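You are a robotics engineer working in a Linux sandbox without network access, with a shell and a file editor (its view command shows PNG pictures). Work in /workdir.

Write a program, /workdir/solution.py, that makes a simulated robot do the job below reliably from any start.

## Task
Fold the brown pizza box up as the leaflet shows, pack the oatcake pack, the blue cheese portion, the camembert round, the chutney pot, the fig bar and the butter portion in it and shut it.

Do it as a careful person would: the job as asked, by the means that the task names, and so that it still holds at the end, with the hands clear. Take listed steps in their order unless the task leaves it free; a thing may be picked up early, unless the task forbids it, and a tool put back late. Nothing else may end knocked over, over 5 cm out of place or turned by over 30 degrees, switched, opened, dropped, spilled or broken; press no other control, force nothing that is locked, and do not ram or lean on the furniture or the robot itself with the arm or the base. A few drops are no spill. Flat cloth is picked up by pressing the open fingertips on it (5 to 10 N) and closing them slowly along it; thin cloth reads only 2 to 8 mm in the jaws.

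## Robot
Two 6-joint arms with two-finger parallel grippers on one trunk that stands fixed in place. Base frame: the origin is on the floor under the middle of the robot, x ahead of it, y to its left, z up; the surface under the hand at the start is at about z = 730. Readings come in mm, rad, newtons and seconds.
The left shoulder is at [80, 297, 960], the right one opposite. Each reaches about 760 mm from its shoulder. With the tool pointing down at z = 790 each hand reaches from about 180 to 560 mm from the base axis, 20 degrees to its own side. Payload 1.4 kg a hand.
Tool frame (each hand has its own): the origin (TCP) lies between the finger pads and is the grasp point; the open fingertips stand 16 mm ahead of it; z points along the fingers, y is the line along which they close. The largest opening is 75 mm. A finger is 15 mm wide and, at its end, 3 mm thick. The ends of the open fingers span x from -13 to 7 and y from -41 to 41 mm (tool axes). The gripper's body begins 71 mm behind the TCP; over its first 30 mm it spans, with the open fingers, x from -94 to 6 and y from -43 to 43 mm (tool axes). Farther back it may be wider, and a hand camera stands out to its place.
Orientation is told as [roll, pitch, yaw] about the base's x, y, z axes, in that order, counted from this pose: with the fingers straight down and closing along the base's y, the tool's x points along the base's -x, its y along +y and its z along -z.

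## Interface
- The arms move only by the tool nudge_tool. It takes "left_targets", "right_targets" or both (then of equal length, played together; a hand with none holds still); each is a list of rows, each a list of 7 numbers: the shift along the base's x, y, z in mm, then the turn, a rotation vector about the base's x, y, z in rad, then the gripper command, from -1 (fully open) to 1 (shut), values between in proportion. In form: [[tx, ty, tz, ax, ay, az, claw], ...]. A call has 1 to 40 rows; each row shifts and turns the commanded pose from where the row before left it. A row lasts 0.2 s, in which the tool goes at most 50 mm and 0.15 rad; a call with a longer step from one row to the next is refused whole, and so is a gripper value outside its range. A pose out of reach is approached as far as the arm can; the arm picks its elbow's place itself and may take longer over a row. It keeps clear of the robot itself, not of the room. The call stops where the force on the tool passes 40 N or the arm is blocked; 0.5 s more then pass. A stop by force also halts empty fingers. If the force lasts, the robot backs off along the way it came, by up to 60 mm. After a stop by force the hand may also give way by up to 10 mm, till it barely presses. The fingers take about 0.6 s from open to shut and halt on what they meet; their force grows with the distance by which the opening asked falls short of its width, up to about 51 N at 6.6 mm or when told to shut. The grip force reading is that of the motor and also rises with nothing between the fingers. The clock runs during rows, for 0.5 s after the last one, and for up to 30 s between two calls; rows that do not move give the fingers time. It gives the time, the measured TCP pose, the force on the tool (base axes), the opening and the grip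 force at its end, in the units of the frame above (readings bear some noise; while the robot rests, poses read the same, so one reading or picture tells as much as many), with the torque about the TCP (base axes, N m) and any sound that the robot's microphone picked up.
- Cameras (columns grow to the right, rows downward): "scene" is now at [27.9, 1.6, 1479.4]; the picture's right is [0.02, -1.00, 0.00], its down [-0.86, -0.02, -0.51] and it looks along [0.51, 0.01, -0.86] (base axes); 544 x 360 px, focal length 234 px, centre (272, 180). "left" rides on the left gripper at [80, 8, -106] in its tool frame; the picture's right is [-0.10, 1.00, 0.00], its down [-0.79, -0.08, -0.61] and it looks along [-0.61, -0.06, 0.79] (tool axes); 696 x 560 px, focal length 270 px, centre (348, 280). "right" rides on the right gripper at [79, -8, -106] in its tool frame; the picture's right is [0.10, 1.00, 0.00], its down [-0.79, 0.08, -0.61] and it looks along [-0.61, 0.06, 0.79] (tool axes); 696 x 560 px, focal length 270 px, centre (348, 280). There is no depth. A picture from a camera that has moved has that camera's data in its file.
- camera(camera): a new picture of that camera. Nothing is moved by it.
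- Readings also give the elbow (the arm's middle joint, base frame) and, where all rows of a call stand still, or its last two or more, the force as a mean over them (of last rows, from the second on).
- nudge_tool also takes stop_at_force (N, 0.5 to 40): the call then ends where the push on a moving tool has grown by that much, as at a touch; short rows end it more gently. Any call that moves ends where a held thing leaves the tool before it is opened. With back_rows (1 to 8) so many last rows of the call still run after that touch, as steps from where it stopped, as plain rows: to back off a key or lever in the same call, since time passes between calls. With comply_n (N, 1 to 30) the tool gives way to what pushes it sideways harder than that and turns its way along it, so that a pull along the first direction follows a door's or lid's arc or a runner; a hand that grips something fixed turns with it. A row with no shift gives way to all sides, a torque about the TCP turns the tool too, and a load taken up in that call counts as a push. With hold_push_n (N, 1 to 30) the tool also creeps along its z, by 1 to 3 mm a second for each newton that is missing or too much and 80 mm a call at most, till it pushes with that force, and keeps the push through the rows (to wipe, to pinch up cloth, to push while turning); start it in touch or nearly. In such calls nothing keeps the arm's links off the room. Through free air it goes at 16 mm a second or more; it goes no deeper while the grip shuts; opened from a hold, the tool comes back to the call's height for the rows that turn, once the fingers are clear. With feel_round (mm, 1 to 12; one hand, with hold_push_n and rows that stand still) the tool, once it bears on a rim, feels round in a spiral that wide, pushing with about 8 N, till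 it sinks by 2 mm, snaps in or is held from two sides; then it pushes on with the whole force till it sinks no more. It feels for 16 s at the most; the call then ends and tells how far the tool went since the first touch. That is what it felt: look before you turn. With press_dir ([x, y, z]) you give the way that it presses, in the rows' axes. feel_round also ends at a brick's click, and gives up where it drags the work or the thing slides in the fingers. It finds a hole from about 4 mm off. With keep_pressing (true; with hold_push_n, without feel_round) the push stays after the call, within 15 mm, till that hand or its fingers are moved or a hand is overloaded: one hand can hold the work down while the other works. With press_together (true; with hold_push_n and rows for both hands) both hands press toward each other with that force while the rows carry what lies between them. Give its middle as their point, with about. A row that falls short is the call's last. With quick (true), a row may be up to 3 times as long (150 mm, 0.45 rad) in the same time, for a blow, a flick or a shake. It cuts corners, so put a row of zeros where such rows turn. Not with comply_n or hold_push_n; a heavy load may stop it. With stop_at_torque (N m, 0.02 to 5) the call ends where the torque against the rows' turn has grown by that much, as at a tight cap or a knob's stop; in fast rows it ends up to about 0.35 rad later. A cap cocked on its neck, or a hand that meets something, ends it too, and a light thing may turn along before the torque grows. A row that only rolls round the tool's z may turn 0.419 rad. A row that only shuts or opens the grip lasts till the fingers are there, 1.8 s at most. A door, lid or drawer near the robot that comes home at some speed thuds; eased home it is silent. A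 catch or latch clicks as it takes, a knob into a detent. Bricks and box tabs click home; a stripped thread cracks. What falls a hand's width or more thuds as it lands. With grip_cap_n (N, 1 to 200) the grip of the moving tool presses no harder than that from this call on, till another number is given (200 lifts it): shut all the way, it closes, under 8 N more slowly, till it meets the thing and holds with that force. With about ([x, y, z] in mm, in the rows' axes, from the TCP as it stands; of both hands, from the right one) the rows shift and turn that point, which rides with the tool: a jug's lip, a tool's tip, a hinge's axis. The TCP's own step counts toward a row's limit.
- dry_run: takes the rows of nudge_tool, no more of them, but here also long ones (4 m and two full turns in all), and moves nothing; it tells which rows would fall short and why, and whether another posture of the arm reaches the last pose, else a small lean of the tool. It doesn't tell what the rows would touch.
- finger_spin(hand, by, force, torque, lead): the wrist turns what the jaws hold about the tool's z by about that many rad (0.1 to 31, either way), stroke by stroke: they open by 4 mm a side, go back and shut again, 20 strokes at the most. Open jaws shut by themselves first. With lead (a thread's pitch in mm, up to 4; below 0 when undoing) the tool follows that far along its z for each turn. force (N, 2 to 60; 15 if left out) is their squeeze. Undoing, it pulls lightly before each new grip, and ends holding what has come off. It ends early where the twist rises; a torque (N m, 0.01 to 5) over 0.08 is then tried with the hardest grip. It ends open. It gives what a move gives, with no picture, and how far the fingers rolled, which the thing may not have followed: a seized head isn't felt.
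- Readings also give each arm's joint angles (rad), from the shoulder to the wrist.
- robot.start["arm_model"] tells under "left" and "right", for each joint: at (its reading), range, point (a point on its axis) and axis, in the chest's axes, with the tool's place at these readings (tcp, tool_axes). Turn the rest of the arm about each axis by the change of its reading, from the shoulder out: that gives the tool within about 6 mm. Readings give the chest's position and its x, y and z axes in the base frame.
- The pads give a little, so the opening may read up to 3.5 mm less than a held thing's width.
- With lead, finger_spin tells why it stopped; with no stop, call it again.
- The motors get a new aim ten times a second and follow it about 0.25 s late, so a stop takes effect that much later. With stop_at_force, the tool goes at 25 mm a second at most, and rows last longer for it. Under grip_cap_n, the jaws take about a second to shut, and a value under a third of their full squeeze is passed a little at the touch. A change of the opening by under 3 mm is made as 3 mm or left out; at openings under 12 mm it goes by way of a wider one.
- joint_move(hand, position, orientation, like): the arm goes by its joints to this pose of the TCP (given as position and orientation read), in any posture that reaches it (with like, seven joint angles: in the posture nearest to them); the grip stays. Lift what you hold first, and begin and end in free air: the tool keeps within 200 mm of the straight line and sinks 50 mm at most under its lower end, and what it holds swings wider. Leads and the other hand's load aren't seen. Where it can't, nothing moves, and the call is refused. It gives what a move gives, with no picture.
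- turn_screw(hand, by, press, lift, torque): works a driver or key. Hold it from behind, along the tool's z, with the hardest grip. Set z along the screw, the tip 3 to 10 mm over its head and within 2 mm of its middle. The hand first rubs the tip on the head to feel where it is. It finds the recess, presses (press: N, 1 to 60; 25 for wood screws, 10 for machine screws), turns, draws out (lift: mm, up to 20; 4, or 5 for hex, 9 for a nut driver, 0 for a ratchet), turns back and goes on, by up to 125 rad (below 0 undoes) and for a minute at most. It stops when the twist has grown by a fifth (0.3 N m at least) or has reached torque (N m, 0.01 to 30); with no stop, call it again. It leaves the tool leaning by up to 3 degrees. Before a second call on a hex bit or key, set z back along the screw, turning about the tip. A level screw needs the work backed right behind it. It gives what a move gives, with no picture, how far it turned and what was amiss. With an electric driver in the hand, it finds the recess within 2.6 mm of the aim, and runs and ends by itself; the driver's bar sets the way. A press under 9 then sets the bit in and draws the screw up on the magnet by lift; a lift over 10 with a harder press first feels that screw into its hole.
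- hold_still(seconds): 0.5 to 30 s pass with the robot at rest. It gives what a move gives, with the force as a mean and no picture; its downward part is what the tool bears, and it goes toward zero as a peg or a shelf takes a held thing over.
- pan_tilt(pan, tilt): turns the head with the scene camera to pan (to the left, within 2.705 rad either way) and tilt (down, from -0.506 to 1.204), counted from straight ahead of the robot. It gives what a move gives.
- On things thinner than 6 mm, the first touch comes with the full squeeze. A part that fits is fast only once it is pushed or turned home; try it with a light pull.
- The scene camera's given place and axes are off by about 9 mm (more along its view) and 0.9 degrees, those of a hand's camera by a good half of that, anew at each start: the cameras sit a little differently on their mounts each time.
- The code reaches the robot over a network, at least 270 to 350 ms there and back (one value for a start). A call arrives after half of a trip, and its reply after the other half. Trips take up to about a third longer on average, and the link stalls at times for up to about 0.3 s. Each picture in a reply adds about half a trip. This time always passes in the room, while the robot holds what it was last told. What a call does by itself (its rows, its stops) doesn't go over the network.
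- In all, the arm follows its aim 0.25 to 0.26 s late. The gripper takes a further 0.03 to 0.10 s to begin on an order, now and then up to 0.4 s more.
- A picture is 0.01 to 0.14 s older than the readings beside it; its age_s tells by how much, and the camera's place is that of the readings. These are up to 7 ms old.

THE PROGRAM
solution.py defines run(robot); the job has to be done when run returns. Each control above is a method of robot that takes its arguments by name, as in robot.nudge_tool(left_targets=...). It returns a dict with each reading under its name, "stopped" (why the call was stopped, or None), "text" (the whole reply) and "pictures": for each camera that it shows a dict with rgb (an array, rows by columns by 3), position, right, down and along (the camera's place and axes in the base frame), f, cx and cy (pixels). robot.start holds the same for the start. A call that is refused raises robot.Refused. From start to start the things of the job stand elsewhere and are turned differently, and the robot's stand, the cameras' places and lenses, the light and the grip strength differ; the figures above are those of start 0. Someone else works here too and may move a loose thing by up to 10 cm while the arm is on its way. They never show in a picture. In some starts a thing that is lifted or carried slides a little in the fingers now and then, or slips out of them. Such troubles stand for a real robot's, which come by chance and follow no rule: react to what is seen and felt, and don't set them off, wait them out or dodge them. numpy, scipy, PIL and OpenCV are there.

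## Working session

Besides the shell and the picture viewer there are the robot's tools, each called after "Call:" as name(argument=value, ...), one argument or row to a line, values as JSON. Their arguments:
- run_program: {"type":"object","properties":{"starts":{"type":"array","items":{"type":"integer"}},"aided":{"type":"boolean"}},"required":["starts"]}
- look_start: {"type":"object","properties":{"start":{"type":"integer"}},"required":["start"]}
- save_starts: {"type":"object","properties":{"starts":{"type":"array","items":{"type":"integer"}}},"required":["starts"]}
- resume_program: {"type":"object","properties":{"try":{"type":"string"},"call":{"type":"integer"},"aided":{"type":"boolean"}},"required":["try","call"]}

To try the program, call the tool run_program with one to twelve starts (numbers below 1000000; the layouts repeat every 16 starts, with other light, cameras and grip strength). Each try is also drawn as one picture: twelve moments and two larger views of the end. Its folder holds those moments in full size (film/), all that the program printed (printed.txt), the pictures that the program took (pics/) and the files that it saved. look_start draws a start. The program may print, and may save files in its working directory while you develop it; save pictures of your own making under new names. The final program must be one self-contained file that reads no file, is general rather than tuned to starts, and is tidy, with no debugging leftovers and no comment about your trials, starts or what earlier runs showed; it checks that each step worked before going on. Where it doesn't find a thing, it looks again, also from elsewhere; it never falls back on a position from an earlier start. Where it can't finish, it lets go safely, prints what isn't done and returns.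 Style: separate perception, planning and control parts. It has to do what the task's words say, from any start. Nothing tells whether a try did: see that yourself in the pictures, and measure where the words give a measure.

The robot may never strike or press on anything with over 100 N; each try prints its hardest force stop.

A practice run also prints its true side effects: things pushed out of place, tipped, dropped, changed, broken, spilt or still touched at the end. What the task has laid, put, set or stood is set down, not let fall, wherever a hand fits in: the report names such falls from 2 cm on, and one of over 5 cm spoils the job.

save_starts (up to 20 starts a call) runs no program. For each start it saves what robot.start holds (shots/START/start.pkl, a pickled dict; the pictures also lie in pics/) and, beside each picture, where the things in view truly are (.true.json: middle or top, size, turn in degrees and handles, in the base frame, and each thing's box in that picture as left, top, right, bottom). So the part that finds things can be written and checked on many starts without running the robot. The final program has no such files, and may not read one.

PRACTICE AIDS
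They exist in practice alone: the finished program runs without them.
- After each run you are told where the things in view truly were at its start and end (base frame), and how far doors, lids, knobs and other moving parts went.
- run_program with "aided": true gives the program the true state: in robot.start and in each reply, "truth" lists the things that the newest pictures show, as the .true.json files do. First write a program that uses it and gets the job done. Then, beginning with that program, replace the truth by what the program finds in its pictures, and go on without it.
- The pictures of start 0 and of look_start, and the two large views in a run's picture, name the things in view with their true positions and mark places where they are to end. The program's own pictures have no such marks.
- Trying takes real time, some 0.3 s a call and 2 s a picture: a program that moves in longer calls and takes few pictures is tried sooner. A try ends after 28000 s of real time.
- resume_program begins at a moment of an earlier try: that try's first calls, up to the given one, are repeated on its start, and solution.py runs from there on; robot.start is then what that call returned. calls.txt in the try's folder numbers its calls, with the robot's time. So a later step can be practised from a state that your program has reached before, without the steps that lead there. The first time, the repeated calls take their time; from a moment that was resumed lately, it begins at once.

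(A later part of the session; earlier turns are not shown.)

Call:
resume_program(
  try="052_start11",
  call=110,
  aided=true,
)

```text
start 11: the program ran to its end; ended at 605 s after 119 calls; force stops 0; side effects: none; picture: runs/054_start11/film.png
truly, at the start (base frame, mm): brown pizza box middle [405.0, -173.0, 731.0], turned 145.0 degrees; oatcake pack middle [357.0, 205.0, 743.0], turned -93.0 degrees; brown pizza box inside top [404.0, -175.0, 733.0], turned 145.0 degrees; blue cheese portion middle [353.0, 129.0, 742.0], turned -93.0 degrees; camembert round middle [442.0, 201.0, 743.0], turned -93.0 degrees; chutney pot middle [438.0, 125.0, 743.0], turned -93.0 degrees; fig bar middle [527.0, 196.0, 742.0], turned -93.0 degrees; butter portion middle [523.0, 120.0, 742.0], turned -93.0 degrees; brown pizza box right side middle [308.0, -106.0, 731.0], turned to 0.0 degrees (shut 90.0, open 0.0); brown pizza box right front ear middle [379.0, -3.0, 731.0], turned to 0.0 degrees (shut 90.0, open 0.0); steel tray middle [440.0, 163.0, 736.0], turned -93.0 degrees; brown pizza box front wall middle [476.0, -72.0, 731.0], turned to -0.0 degrees (shut 90.0, open 0.0); brown pizza box right back ear middle [238.0, -207.0, 731.0], turned to 0.0 degrees (shut 90.0, open 0.0); brown pizza box wall top middle [492.0, -49.0, 731.0], turned to -0.0 degrees (shut 90.0, open 0.0); brown pizza box inner wall middle [507.0, -26.0, 731.0], turned to -0.0 degrees (shut 90.0, open 0.0); brown pizza box back wall middle [335.0, -275.0, 731.0], turned to -0.0 degrees (shut 90.0, open 0.0)
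truly, at the end (base frame, mm): brown pizza box middle [406.0, -127.0, 731.0], turned 180.0 degrees; oatcake pack middle [357.0, 205.0, 743.0], turned -93.0 degrees; brown pizza box inside top [406.0, -129.0, 733.0], turned 180.0 degrees; blue cheese portion middle [353.0, 129.0, 742.0], turned -93.0 degrees; camembert round middle [442.0, 201.0, 743.0], turned -93.0 degrees; chutney pot middle [438.0, 125.0, 743.0], turned -93.0 degrees; fig bar middle [527.0, 196.0, 742.0], turned -93.0 degrees; butter portion middle [523.0, 120.0, 742.0], turned -93.0 degrees; brown pizza box lid flap middle [405.0, -484.0, 732.0], turned to 0.0 degrees (shut 90.0, open 0.0); brown pizza box right lid wing middle [297.0, -373.0, 732.0], turned to 0.6 degrees (shut 90.0, open 0.0); brown pizza box lid middle [405.0, -370.0, 731.0], turned to -0.0 degrees (shut 90.0, open 0.0); steel tray middle [440.0, 163.0, 736.0], turned -93.0 degrees; brown pizza box left lid wing middle [514.0, -373.0, 732.0], turned to 0.2 degrees (shut 90.0, open 0.0); brown pizza box right back ear middle [336.0, -227.0, 759.0], turned to 80.5 degrees (shut 90.0, open 0.0); brown pizza box back wall middle [406.0, -251.0, 731.0], turned to 0.0 degrees (shut 90.0, open 0.0); brown pizza box wall top middle [406.0, 3.0, 773.0], turned to 28.4 degrees (shut 90.0, open 0.0)
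truly, parts that move: brown pizza box right side turns from 90 (shut) to 0 (open) degrees: 0 at the start, 0 to 90.5 on the way, 82.5 at the end; brown pizza box right front ear turns from 90 (shut) to 0 (open) degrees: 0 at the start, 0 to 90.6 on the way, 81.5 at the end; brown pizza box front wall turns from 90 (shut) to 0 (open) degrees: -0 at the start, -1 to 90.6 on the way, 51.5 at the end; brown pizza box right back ear turns from 90 (shut) to 0 (open) degrees: 0 at the start, 0 to 80.8 on the way, 80.5 at the end; brown pizza box wall top turns from 90 (shut) to 0 (open) degrees: -0 at the start, -2.5 to 57.5 on the way, 28.4 at the end; brown pizza box inner wall turns from 90 (shut) to 0 (open) degrees: -0 at the start, -0 to 123.3 on the way, 68.4 at the end; brown pizza box back wall turns from 90 (shut) to 0 (open) degrees: -0 at the start, -0 to 0.5 on the way, 0 at the end; brown pizza box left front ear turns from 90 (shut) to 0 (open) degrees: 64.6 at the start, 64.6 to 94.3 on the way, 85.6 at the end
Not done: roll the front wall; fold the flap; fold the near wing; fold the far wing; raise the back wall; pack the foods; shut the lid
```

```bash
cd /workdir; ls; wc -l src/*.py
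```

```text
an21.py
an25.py
cal.py
cal2.py
cal3.pkl
ctl.py
ctl2.py
dev.py
e1.py
e10.py
e11.py
e12.py
e13.py
e14.py
e15.py
e16.py
e17.py
e18.py
e19.py
e2.py
e20.py
e21.py
e22.py
e23.py
e24.py
e25.py
e26.py
e27.py
e28.py
e29.py
e3.py
e30.py
e31.py
e32.py
e33.py
e4.py
e5.py
e6.py
e7.py
e8.py
e9.py
fake.py
fake2.py
fitc.py
fk.sh
free.pkl
g1.py
g2.py
g3.py
g4.py
g5.py
kin.py
lay.py
lg.sh
mk.sh
mont.py
pics
prim.py
prim_037.py
prim_041.py
prim_050.py
prim_old.py
reach.py
rect.py
rp.py
runs
shots
show.py
sm.sh
solution.py
src
start0
t1.py
t2.py
t3.py
t4.py
t5.py
t6.py
t7.py
t8.py
top.py
v
x1.py
  218 src/a_geom.py
  354 src/b_see.py
  102 src/c_food.py
  278 src/d_ctl.py
  728 src/e_plan.py
  185 src/f_pack.py
 1865 total
```

```bash
cd /workdir; cat x1.py; cat runs/054_start11/log.txt | cut -c1-220 | head -150
```

```text
def fine(D):
    def ang(): D.log('     ',' '.join(f'{SH[n]}={D.A[n]:.1f}' for n in('front','rim','inner','near side','far side','near front ear','far front ear')))
    def sweep(self,lean,*marks):
        hand,frame=self.left,self.bench.frame
        lean=first(range(lean,50,2),lambda a:all(hand.reaches(frame.at(-5,y,z),frame.front_tool(roll,a-2),-1,45) for y,z,roll,*_ in marks))
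        for m in marks:
            m=np.array(list(m)+[0]*(6-len(m)),float); n=2 if m[0]<100 else 1
            for s in np.arange(1,n+1)/n:
                y,z,roll,width,along,up=m if n==1 else self.last+(m-self.last)*s
                hand.go(frame.at(-5,y,z),frame.front_tool(roll,lean),width,finger=-1,force=along*frame.Y+up*UP,speed=60); hand.rest(1); self.body.play(); ang()
            self.last=m
        return lean
    Folder.sweep=sweep
 site 236 596 67
# roll the front wall n=110 t=325 cpu=0
  111 329s R(-31 -22 80) e(-1 -2 -2) r(-1 0 0) f(0 0 0) w60 g0 | rim=4 inner=17 NS=78 NFE=81 NBE=81 FS=86 FFE=65 FBE=78 [414 -238 1]
  112 look0 r ok 0.80/61 (408 -240 1) err(-6 -2 0) FFE+19 |  [414 -238 1]
 > grip_side far side -10 6
  113 334s R(95 -10 27) e(1 0 4) r(0 0 0) f(1 -0 -1) w3 g51 | FS=92 [415 -239 1]
  114 336s R(95 -11 72) e(1 -1 -4) r(0 -0 -0) f(-1 1 4) w30 g0 | FS=88 [415 -239 1]
  115 339s R(-32 -22 80) e(-2 -2 -2) r(-0 0 -0) f(-0 1 2) w60 g0 |  [415 -239 1]
  116 look1 r ok 0.81/69 (408 -239 2) err(-7 0 1) FFE+19 |  [415 -239 1]
 > grip_side near side -45 0 22
  117 343s R(-94 -45 22) e(-0 -0 -1) r(0 -0 0) f(-0 0 1) w2 g51 | NS=90 [415 -239 2]
  118 346s L(-10 221 67) e(-5 -4 -5) r(-0 2 -0) f(1 1 0) w0 g39 R(-96 -46 21) e(-2 -1 -2) r(-0 0 1) f(-1 -0 -13) w2 g51 |  [403 -162 1]
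  119 look2 r ok 0.76/39 (399 -163 1) err(-4 -1 -0) FFE+19 |  [403 -162 1]
  120 look3 l ok 0.77/103 (399 -164 0) err(-4 -2 -1) FFE+19 |  [403 -162 1]
  121 349s L(-7 215 38) e(-2 -2 -2) r(-0 1 -0) f(0 0 -0) w0 g40 |  [403 -162 1]
      front=0.0 rim=4.6 inner=17.0 NS=89.8 FS=88.3 NFE=80.8 FFE=64.6
  122 350s L(-7 209 4) e(-2 -2 -2) r(-0 1 -0) f(1 -0 -1) w0 g39 |  [403 -162 1]
      front=0.0 rim=4.6 inner=17.0 NS=89.8 FS=88.3 NFE=80.8 FFE=64.6
  123 352s L(-5 189 3) e(-0 2 -3) r(1 1 0) f(1 -2 -2) w0 g39 | rim=8 inner=20 [403 -162 0]
      front=-0.0 rim=8.3 inner=20.3 NS=89.9 FS=88.3 NFE=80.8 FFE=64.7
  124 354s L(-7 171 41) e(-2 -3 -9) r(-0 1 -0) f(-0 -1 1) w0 g39 | front=16 rim=15 inner=30 [403 -162 0]
      front=16.5 rim=15.2 inner=29.7 NS=89.8 FS=88.3 NFE=81.0 FFE=65.6
  125 356s L(-7 141 70) e(-2 2 -10) r(1 1 0) f(-0 -1 1) w0 g40 | front=47 NFE=87 FFE=77 [404 -162 0]
      front=46.6 rim=16.2 inner=30.6 NS=89.6 FS=88.3 NFE=86.6 FFE=76.7
  126 358s R(-95 -47 22) e(-2 -0 -1) r(-0 0 0) f(0 -0 3) w2 g51 |  [403 -163 0]
  127 360s L(-7 140 71) e(-2 1 -9) r(1 1 0) f(-1 0 3) w0 g39 R(-96 -49 22) e(-2 -3 -1) r(-1 1 -0) f(-1 1 -16) w2 g51 | inner=26 [403 -132 -1]
  128 look4 r ok 0.74/31 (399 -134 -1) err(-4 -2 0) NFE-6 FFE+6 |  [403 -132 -1]
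  129 362s L(-9 102 82) e(-4 -1 -4) r(0 1 -0) f(1 -2 -3) w0 g39 | front=79 NFE=89 FFE=87 [403 -132 -1]
      front=79.2 rim=13.3 inner=26.4 NS=90.4 FS=88.3 NFE=89.1 FFE=86.9
  130 364s L(-7 85 81) e(-2 -5 0) r(-1 1 0) f(0 0 -2) w28 g0 | front=89 inner=29 FFE=90 [403 -132 -1]
      front=89.3 rim=14.5 inner=29.3 NS=90.4 FS=88.3 NFE=89.6 FFE=90.3
  131 366s L(-8 75 75) e(-3 -2 -1) r(-0 1 -0) f(0 -1 -6) w56 g1 | rim=20 inner=38 FFE=93 [403 -132 -1]
      front=90.5 rim=19.8 inner=37.8 NS=90.4 FS=88.3 NFE=90.0 FFE=92.8
  132 367s L(-8 70 66) e(-3 -1 -1) r(-0 1 0) f(0 -0 -6) w56 g0 | rim=29 inner=48 [403 -132 -1]
      front=90.5 rim=28.8 inner=48.0 NS=90.4 FS=88.3 NFE=90.1 FFE=94.3
  133 368s L(-8 67 56) e(-3 3 -2) r(1 1 0) f(0 -1 -8) w56 g0 | inner=66 [403 -132 -1]
      front=90.6 rim=30.0 inner=65.5 NS=90.4 FS=88.3 NFE=90.1 FFE=93.9
  134 369s L(-8 68 52) e(-3 2 5) r(0 1 0) f(0 -1 -10) w56 g0 | inner=75 [403 -132 -1]
      front=90.6 rim=27.9 inner=74.9 NS=90.4 FS=88.3 NFE=90.1 FFE=93.2
  135 370s L(-8 69 47) e(-3 2 10) r(-0 1 0) f(1 -0 -12) w54 g0 | inner=86 [403 -132 -1]
      front=90.6 rim=27.2 inner=85.9 NS=90.4 FS=88.3 NFE=90.1 FFE=92.5
  136 372s L(-7 72 43) e(-2 -0 11) r(-1 1 1) f(1 1 -11) w44 g0 | inner=96 [403 -132 -1]
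      front=89.9 rim=27.4 inner=95.6 NS=90.4 FS=88.3 NFE=89.6 FFE=91.2
  137 373s L(-7 77 40) e(-2 -1 14) r(-1 1 1) f(1 2 -11) w34 g1 | inner=103 FFE=89 [403 -132 -1]
      front=88.7 rim=28.0 inner=103.0 NS=90.4 FS=88.3 NFE=89.6 FFE=89.4
 > seat_tabs 6
  138 377s L(-7 96 26) e(-2 0 20) r(-0 1 0) f(1 -3 -10) w8 g51 | rim=56 inner=123 [403 -132 -1]
  139 383s L(-5 96 5) e(-0 -0 -19) r(0 0 -0) f(-0 1 -11) w12 g4 | inner=121 [403 -132 -1]
  STOP 140 stopped in row 23 (left hand): the held thing left the tool; the commanded pose is now the measured one
  140 388s L(5 89 8) e(-15 -7 -16) r(-1 3 -1) f(1 2 -11) w23 g8 | rim=44 inner=117 [405 -133 -2]
  INTERRUPTED seat_tabs stopped in row 23 (left hand): the held thing left the tool; ['seat_tabs:1537', 'play:893']
 > free_hands
 > withdraw left
  141 392s L(1 92 74) e(-2 1 -3) r(1 1 -0) f(0 -0 1) w75 g0 | front=52 rim=29 inner=69 FFE=86 [405 -133 -2]
 > regain left
  142 393s |  [405 -133 -2]
 > withdraw right
  143 398s R(-96 -59 75) e(-2 -2 -2) r(-0 0 0) f(-0 -0 5) w75 g0 | NS=82 NFE=81 [407 -133 -2]
 > regain right
  144 399s |  [407 -133 -2]
  145 402s L(-108 505 198) e(-2 2 -2) r(-0 1 0) f(1 -1 4) w75 g0 |  [407 -133 -2]
# roll the front wall n=145 t=402 cpu=1
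  146 405s R(-33 -19 82) e(-3 1 0) r(0 0 -0) f(0 -0 1) w60 g0 |  [407 -133 -2]
  147 look5 r ok 0.78/58 (402 -137 -2) err(-5 -4 -0) NS+6 |  [407 -133 -2]
 > grip_side far side -10 6
  148 410s R(93 -11 27) e(-1 -1 4) r(-0 0 0) f(1 0 -1) w3 g50 | FS=92 FFE=90 [405 -135 -2]
  149 412s R(96 -9 74) e(2 1 -2) r(0 -0 0) f(-1 -0 3) w30 g0 | FS=88 FFE=86 [405 -135 -2]
  150 414s R(-32 -21 80) e(-2 -1 -2) r(-0 0 -0) f(-0 0 1) w60 g0 |  [405 -135 -2]
  151 look6 r ok 0.73/46 (400 -137 -2) err(-5 -2 0) NS+6 |  [405 -135 -2]
 > grip_side near side -45 0 22
  152 419s R(-97 -46 21) e(-3 -1 -2) r(-0 0 0) f(-0 -0 3) w2 g51 | NS=90 NFE=87 [402 -133 -1]
  153 422s L(-8 225 69) e(-3 0 -3) r(0 0 -0) f(-0 0 1) w0 g39 R(-94 -46 22) e(-0 -1 -1) r(-0 0 -0) f(-1 -0 -13) w2 g51 |  [405 -160 0]
  154 look7 r ok 0.91/53 (401 -164 -1) err(-4 -4 -1) NFE-6 |  [405 -160 0]
  155 look8 l ok 0.58/23 (400 -164 -1) err(-5 -4 -1) NFE-6 |  [405 -160 0]
  156 425s L(-7 218 39) e(-2 1 -1) r(0 0 0) f(0 -1 0) w0 g40 |  [405 -160 0]
      front=50.2 rim=28.5 inner=69.2 NS=89.8 FS=87.9 NFE=87.1 FFE=85.7
  157 427s L(-6 212 5) e(-1 1 -1) r(0 0 0) f(0 -1 -1) w0 g39 |  [405 -160 0]
      front=50.2 rim=28.5 inner=69.2 NS=89.8 FS=87.9 NFE=87.1 FFE=85.7
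  158 429s L(-5 187 7) e(-0 -0 1) r(-0 0 -0) f(1 -1 -2) w0 g39 |  [405 -160 0]
      front=50.2 rim=28.5 inner=69.2 NS=89.9 FS=87.9 NFE=87.1 FFE=85.5
  159 430s L(-7 163 55) e(-2 -11 5) r(-2 -0 -1) f(0 -1 -1) w0 g39 |  [405 -160 0]
      front=50.2 rim=28.5 inner=69.2 NS=89.9 FS=87.9 NFE=87.1 FFE=85.5
  160 432s L(-9 133 80) e(-4 -6 -0) r(-1 0 -1) f(-0 0 -0) w0 g39 |  [405 -160 0]
      front=50.2 rim=28.5 inner=69.2 NS=89.9 FS=87.9 NFE=87.1 FFE=85.5
  161 434s R(-91 -45 23) e(3 2 -0) r(0 -0 -0) f(-0 -1 3) w2 g50 |  [408 -159 0]
  162 436s L(-5 136 80) e(0 -3 -0) r(-1 0 -1) f(0 -2 -1) w0 g39 R(-95 -48 21) e(-1 -1 -1) r(-0 0 0) f(-1 0 -14) w2 g51 |  [403 -127 1]
  163 look9 r ok 0.90/50 (399 -130 0) err(-4 -3 -1) NFE-6 |  [403 -127 1]
  164 439s L(-10 101 83) e(-5 -2 -3) r(-0 0 -0) f(-0 -0 -1) w0 g39 |  [403 -127 1]
      front=50.2 rim=28.5 inner=69.2 NS=89.9 FS=87.9 NFE=87.1 FFE=85.5
  165 440s L(-9 93 72) e(-4 3 -9) r(1 1 -0) f(-0 0 0) w28 g0 |  [403 -127 1]
      front=50.2 rim=28.5 inner=69.2 NS=89.9 FS=87.9 NFE=87.1 FFE=85.5
  166 442s L(-11 87 62) e(-6 10 -14) r(2 1 -0) f(-0 -1 -2) w56 g0 |  [403 -127 1]
      front=50.2 rim=28.5 inner=69.2 NS=89.9 FS=87.9 NFE=87.1 FFE=85.5
  167 443s L(-15 83 48) e(-10 13 -19) r(3 2 -0) f(0 0 -0) w56 g0 |  [403 -127 1]
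      front=50.4 rim=28.5 inner=69.2 NS=89.9 FS=87.9 NFE=87.2 FFE=85.5
  168 445s L(-15 81 35) e(-10 17 -23) r(4 2 0) f(-0 0 -1) w56 g0 |  [403 -127 1]
      front=50.6 rim=28.5 inner=69.2 NS=89.9 FS=87.9 NFE=87.2 FFE=85.5
  169 446s L(-15 85 24) e(-10 20 -24) r(5 2 0) f(-0 -0 -1) w56 g0 |  [403 -127 1]
      front=50.6 rim=28.5 inner=69.2 NS=89.9 FS=87.9 NFE=87.2 FFE=85.5
  170 447s L(-15 88 15) e(-10 21 -22) r(5 2 -0) f(-0 0 0) w56 g0 |  [403 -127 1]
      front=50.6 rim=28.5 inner=69.2 NS=89.9 FS=87.9 NFE=87.2 FFE=85.5
  171 448s L(-14 98 13) e(-9 26 -19) r(5 2 0) f(0 0 -1) w44 g0 |  [403 -127 1]
      front=50.6 rim=28.5 inner=69.2 NS=89.9 FS=87.9 NFE=87.2 FFE=85.5
  172 450s L(-13 106 12) e(-8 28 -14) r(5 2 0) f(0 0 -2) w34 g0 | front=48 inner=66 [403 -127 1]
      front=47.9 rim=27.0 inner=66.4 NS=89.9 FS=87.9 NFE=87.0 FFE=85.0
 > seat_tabs 6
  173 453s L(-11 100 26) e(-6 4 20) r(0 2 0) f(1 -3 -10) w2 g51 | front=90 rim=-2 inner=9 NFE=91 FFE=91 [403 -127 1]
  174 460s L(-6 101 26) e(-1 5 2) r(1 0 -0) f(0 -1 -17) w3 g8 |  [404 -127 1]
  175 468s L(16 102 26) e(-4 6 2) r(1 1 -0) f(0 -0 -16) w4 g8 | front=87 rim=2 [404 -128 0]
  176 476s L(-22 99 29) e(3 3 5) r(1 -1 0) f(-0 -1 -18) w3 g8 | front=90 rim=-0 inner=7 [404 -128 1]
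  177 479s L(-24 97 71) e(1 1 -5) r(-0 -0 0) f(-1 0 4) w75 g0 | front=53 rim=11 inner=28 NFE=87 FFE=84 [403 -128 1]
  178 483s L(-101 504 197) e(-4 3 -3) r(-0 1 0) f(1 -1 6) w75 g0 | FS=86 [403 -128 1]
  179 486s R(-90 -44 78) e(3 2 2) r(0 -1 0) f(-1 -0 2) w40 g0 | NS=82 NFE=81 [404 -128 1]
# roll the front wall n=179 t=486 cpu=2
  180 489s R(-33 -18 82) e(-3 2 0) r(-0 0 0) f(0 -1 -0) w60 g0 |  [404 -128 1]
  181 look10 r ok 0.72/36 (400 -131 0) err(-4 -3 -1) NS+8 |  [404 -128 1]
 > grip_side far side -10 6
  182 494s R(95 -10 30) e(1 0 7) r(-0 -0 -0) f(1 0 -2) w3 g51 | front=51 FS=92 FFE=89 [406 -129 1]
  183 496s R(97 -11 73) e(3 -1 -3) r(-1 -1 -0) f(-1 0 2) w30 g0 | FS=82 FFE=81 [406 -129 1]
  184 498s R(-31 -20 79) e(-1 0 -3) r(0 0 -0) f(-0 0 2) w60 g0 |  [406 -129 1]
  185 look11 r ok 0.72/38 (401 -130 1) err(-5 -1 -0) NS+8 |  [406 -129 1]
 > grip_side near side -45 0 22
  186 503s R(-97 -47 22) e(-3 -2 -1) r(-0 1 -0) f(0 0 -0) w2 g52 | NS=90 NFE=88 [402 -127 1]
  187 506s L(-8 226 71) e(-3 1 -1) r(0 0 0) f(0 -0 0) w0 g37 R(-93 -45 23) e(1 0 -0) r(-0 -0 -0) f(-1 -0 -13) w2 g51 |  [406 -157 0]
  188 look12 r ok 0.83/42 (400 -163 0) err(-6 -6 0) NFE-6 |  [406 -157 0]
  189 look13 l REJECT 0.53/4 (400 -162 0) err(-6 -5 0) NFE-6 |  [406 -157 0]
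 > free_hands
 > withdraw left
  190 512s L(-14 244 102) e(-2 1 -3) r(0 0 -0) f(-1 1 2) w75 g0 |  [405 -157 1]
 > withdraw right
  191 517s R(-92 -59 78) e(1 -0 1) r(-0 -0 0) f(-0 -0 2) w75 g0 | NS=82 NFE=81 [406 -158 -1]
  192 520s L(-103 533 197) e(-4 0 -3) r(-0 1 0) f(0 0 4) w75 g0 |  [406 -158 -1]
 > search
  193 524s R(-21 -108 254) e(-0 -1 -1) r(-0 0 -0) f(-0 -0 0) w60 g0 |  [406 -158 -1]
  194 look14 r ok 0.88/152 (399 -163 -1) err(-7 -5 0) NS+7 |  [406 -158 -1]
  INTERRUPTED box not where expected ['front_wall:1481', 'confirm:1127']
 > free_hands
# roll the front wall n=194 t=524 cpu=5
  195 531s R(-31 -20 81) e(-1 0 -1) r(-0 0 0) f(0 -0 -2) w60 g0 |  [406 -158 -1]
  196 look15 r ok 0.76/49 (400 -160 -1) err(-6 -2 0) NS+7 |  [406 -158 -1]
 > grip_side far side -10 6
  197 536s R(95 -9 27) e(1 1 4) r(0 0 0) f(1 -0 -1) w3 g51 | FS=92 FFE=89 [405 -160 0]
  198 539s R(97 -9 74) e(3 1 -2) r(0 -0 0) f(-1 -0 2) w30 g0 | FS=88 FFE=85 [405 -160 0]
  199 541s R(-29 -21 80) e(1 -1 -2) r(0 0 -0) f(-0 1 2) w60 g0 |  [405 -160 0]
  200 look16 r ok 0.73/46 (400 -161 0) err(-5 -1 0) NS+7 |  [405 -160 0]
 > grip_side near side -45 0 22
  201 546s R(-95 -47 22) e(-1 -2 -1) r(-0 0 -0) f(0 0 0) w2 g52 | front=49 NS=90 NFE=87 [405 -159 0]
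  202 549s L(-5 226 71) e(-0 1 -1) r(0 0 -0) f(0 -1 -0) w0 g39 R(-94 -47 22) e(0 -2 -1) r(-1 0 -0) f(-1 0 -14) w2 g52 |  [405 -159 0]
  203 look17 r ok 0.83/39 (401 -163 0) err(-4 -4 0) NFE-6 |  [405 -159 0]
  204 look18 l ok 0.57/27 (401 -162 0) err(-4 -3 0) NFE-6 |  [405 -159 0]
```

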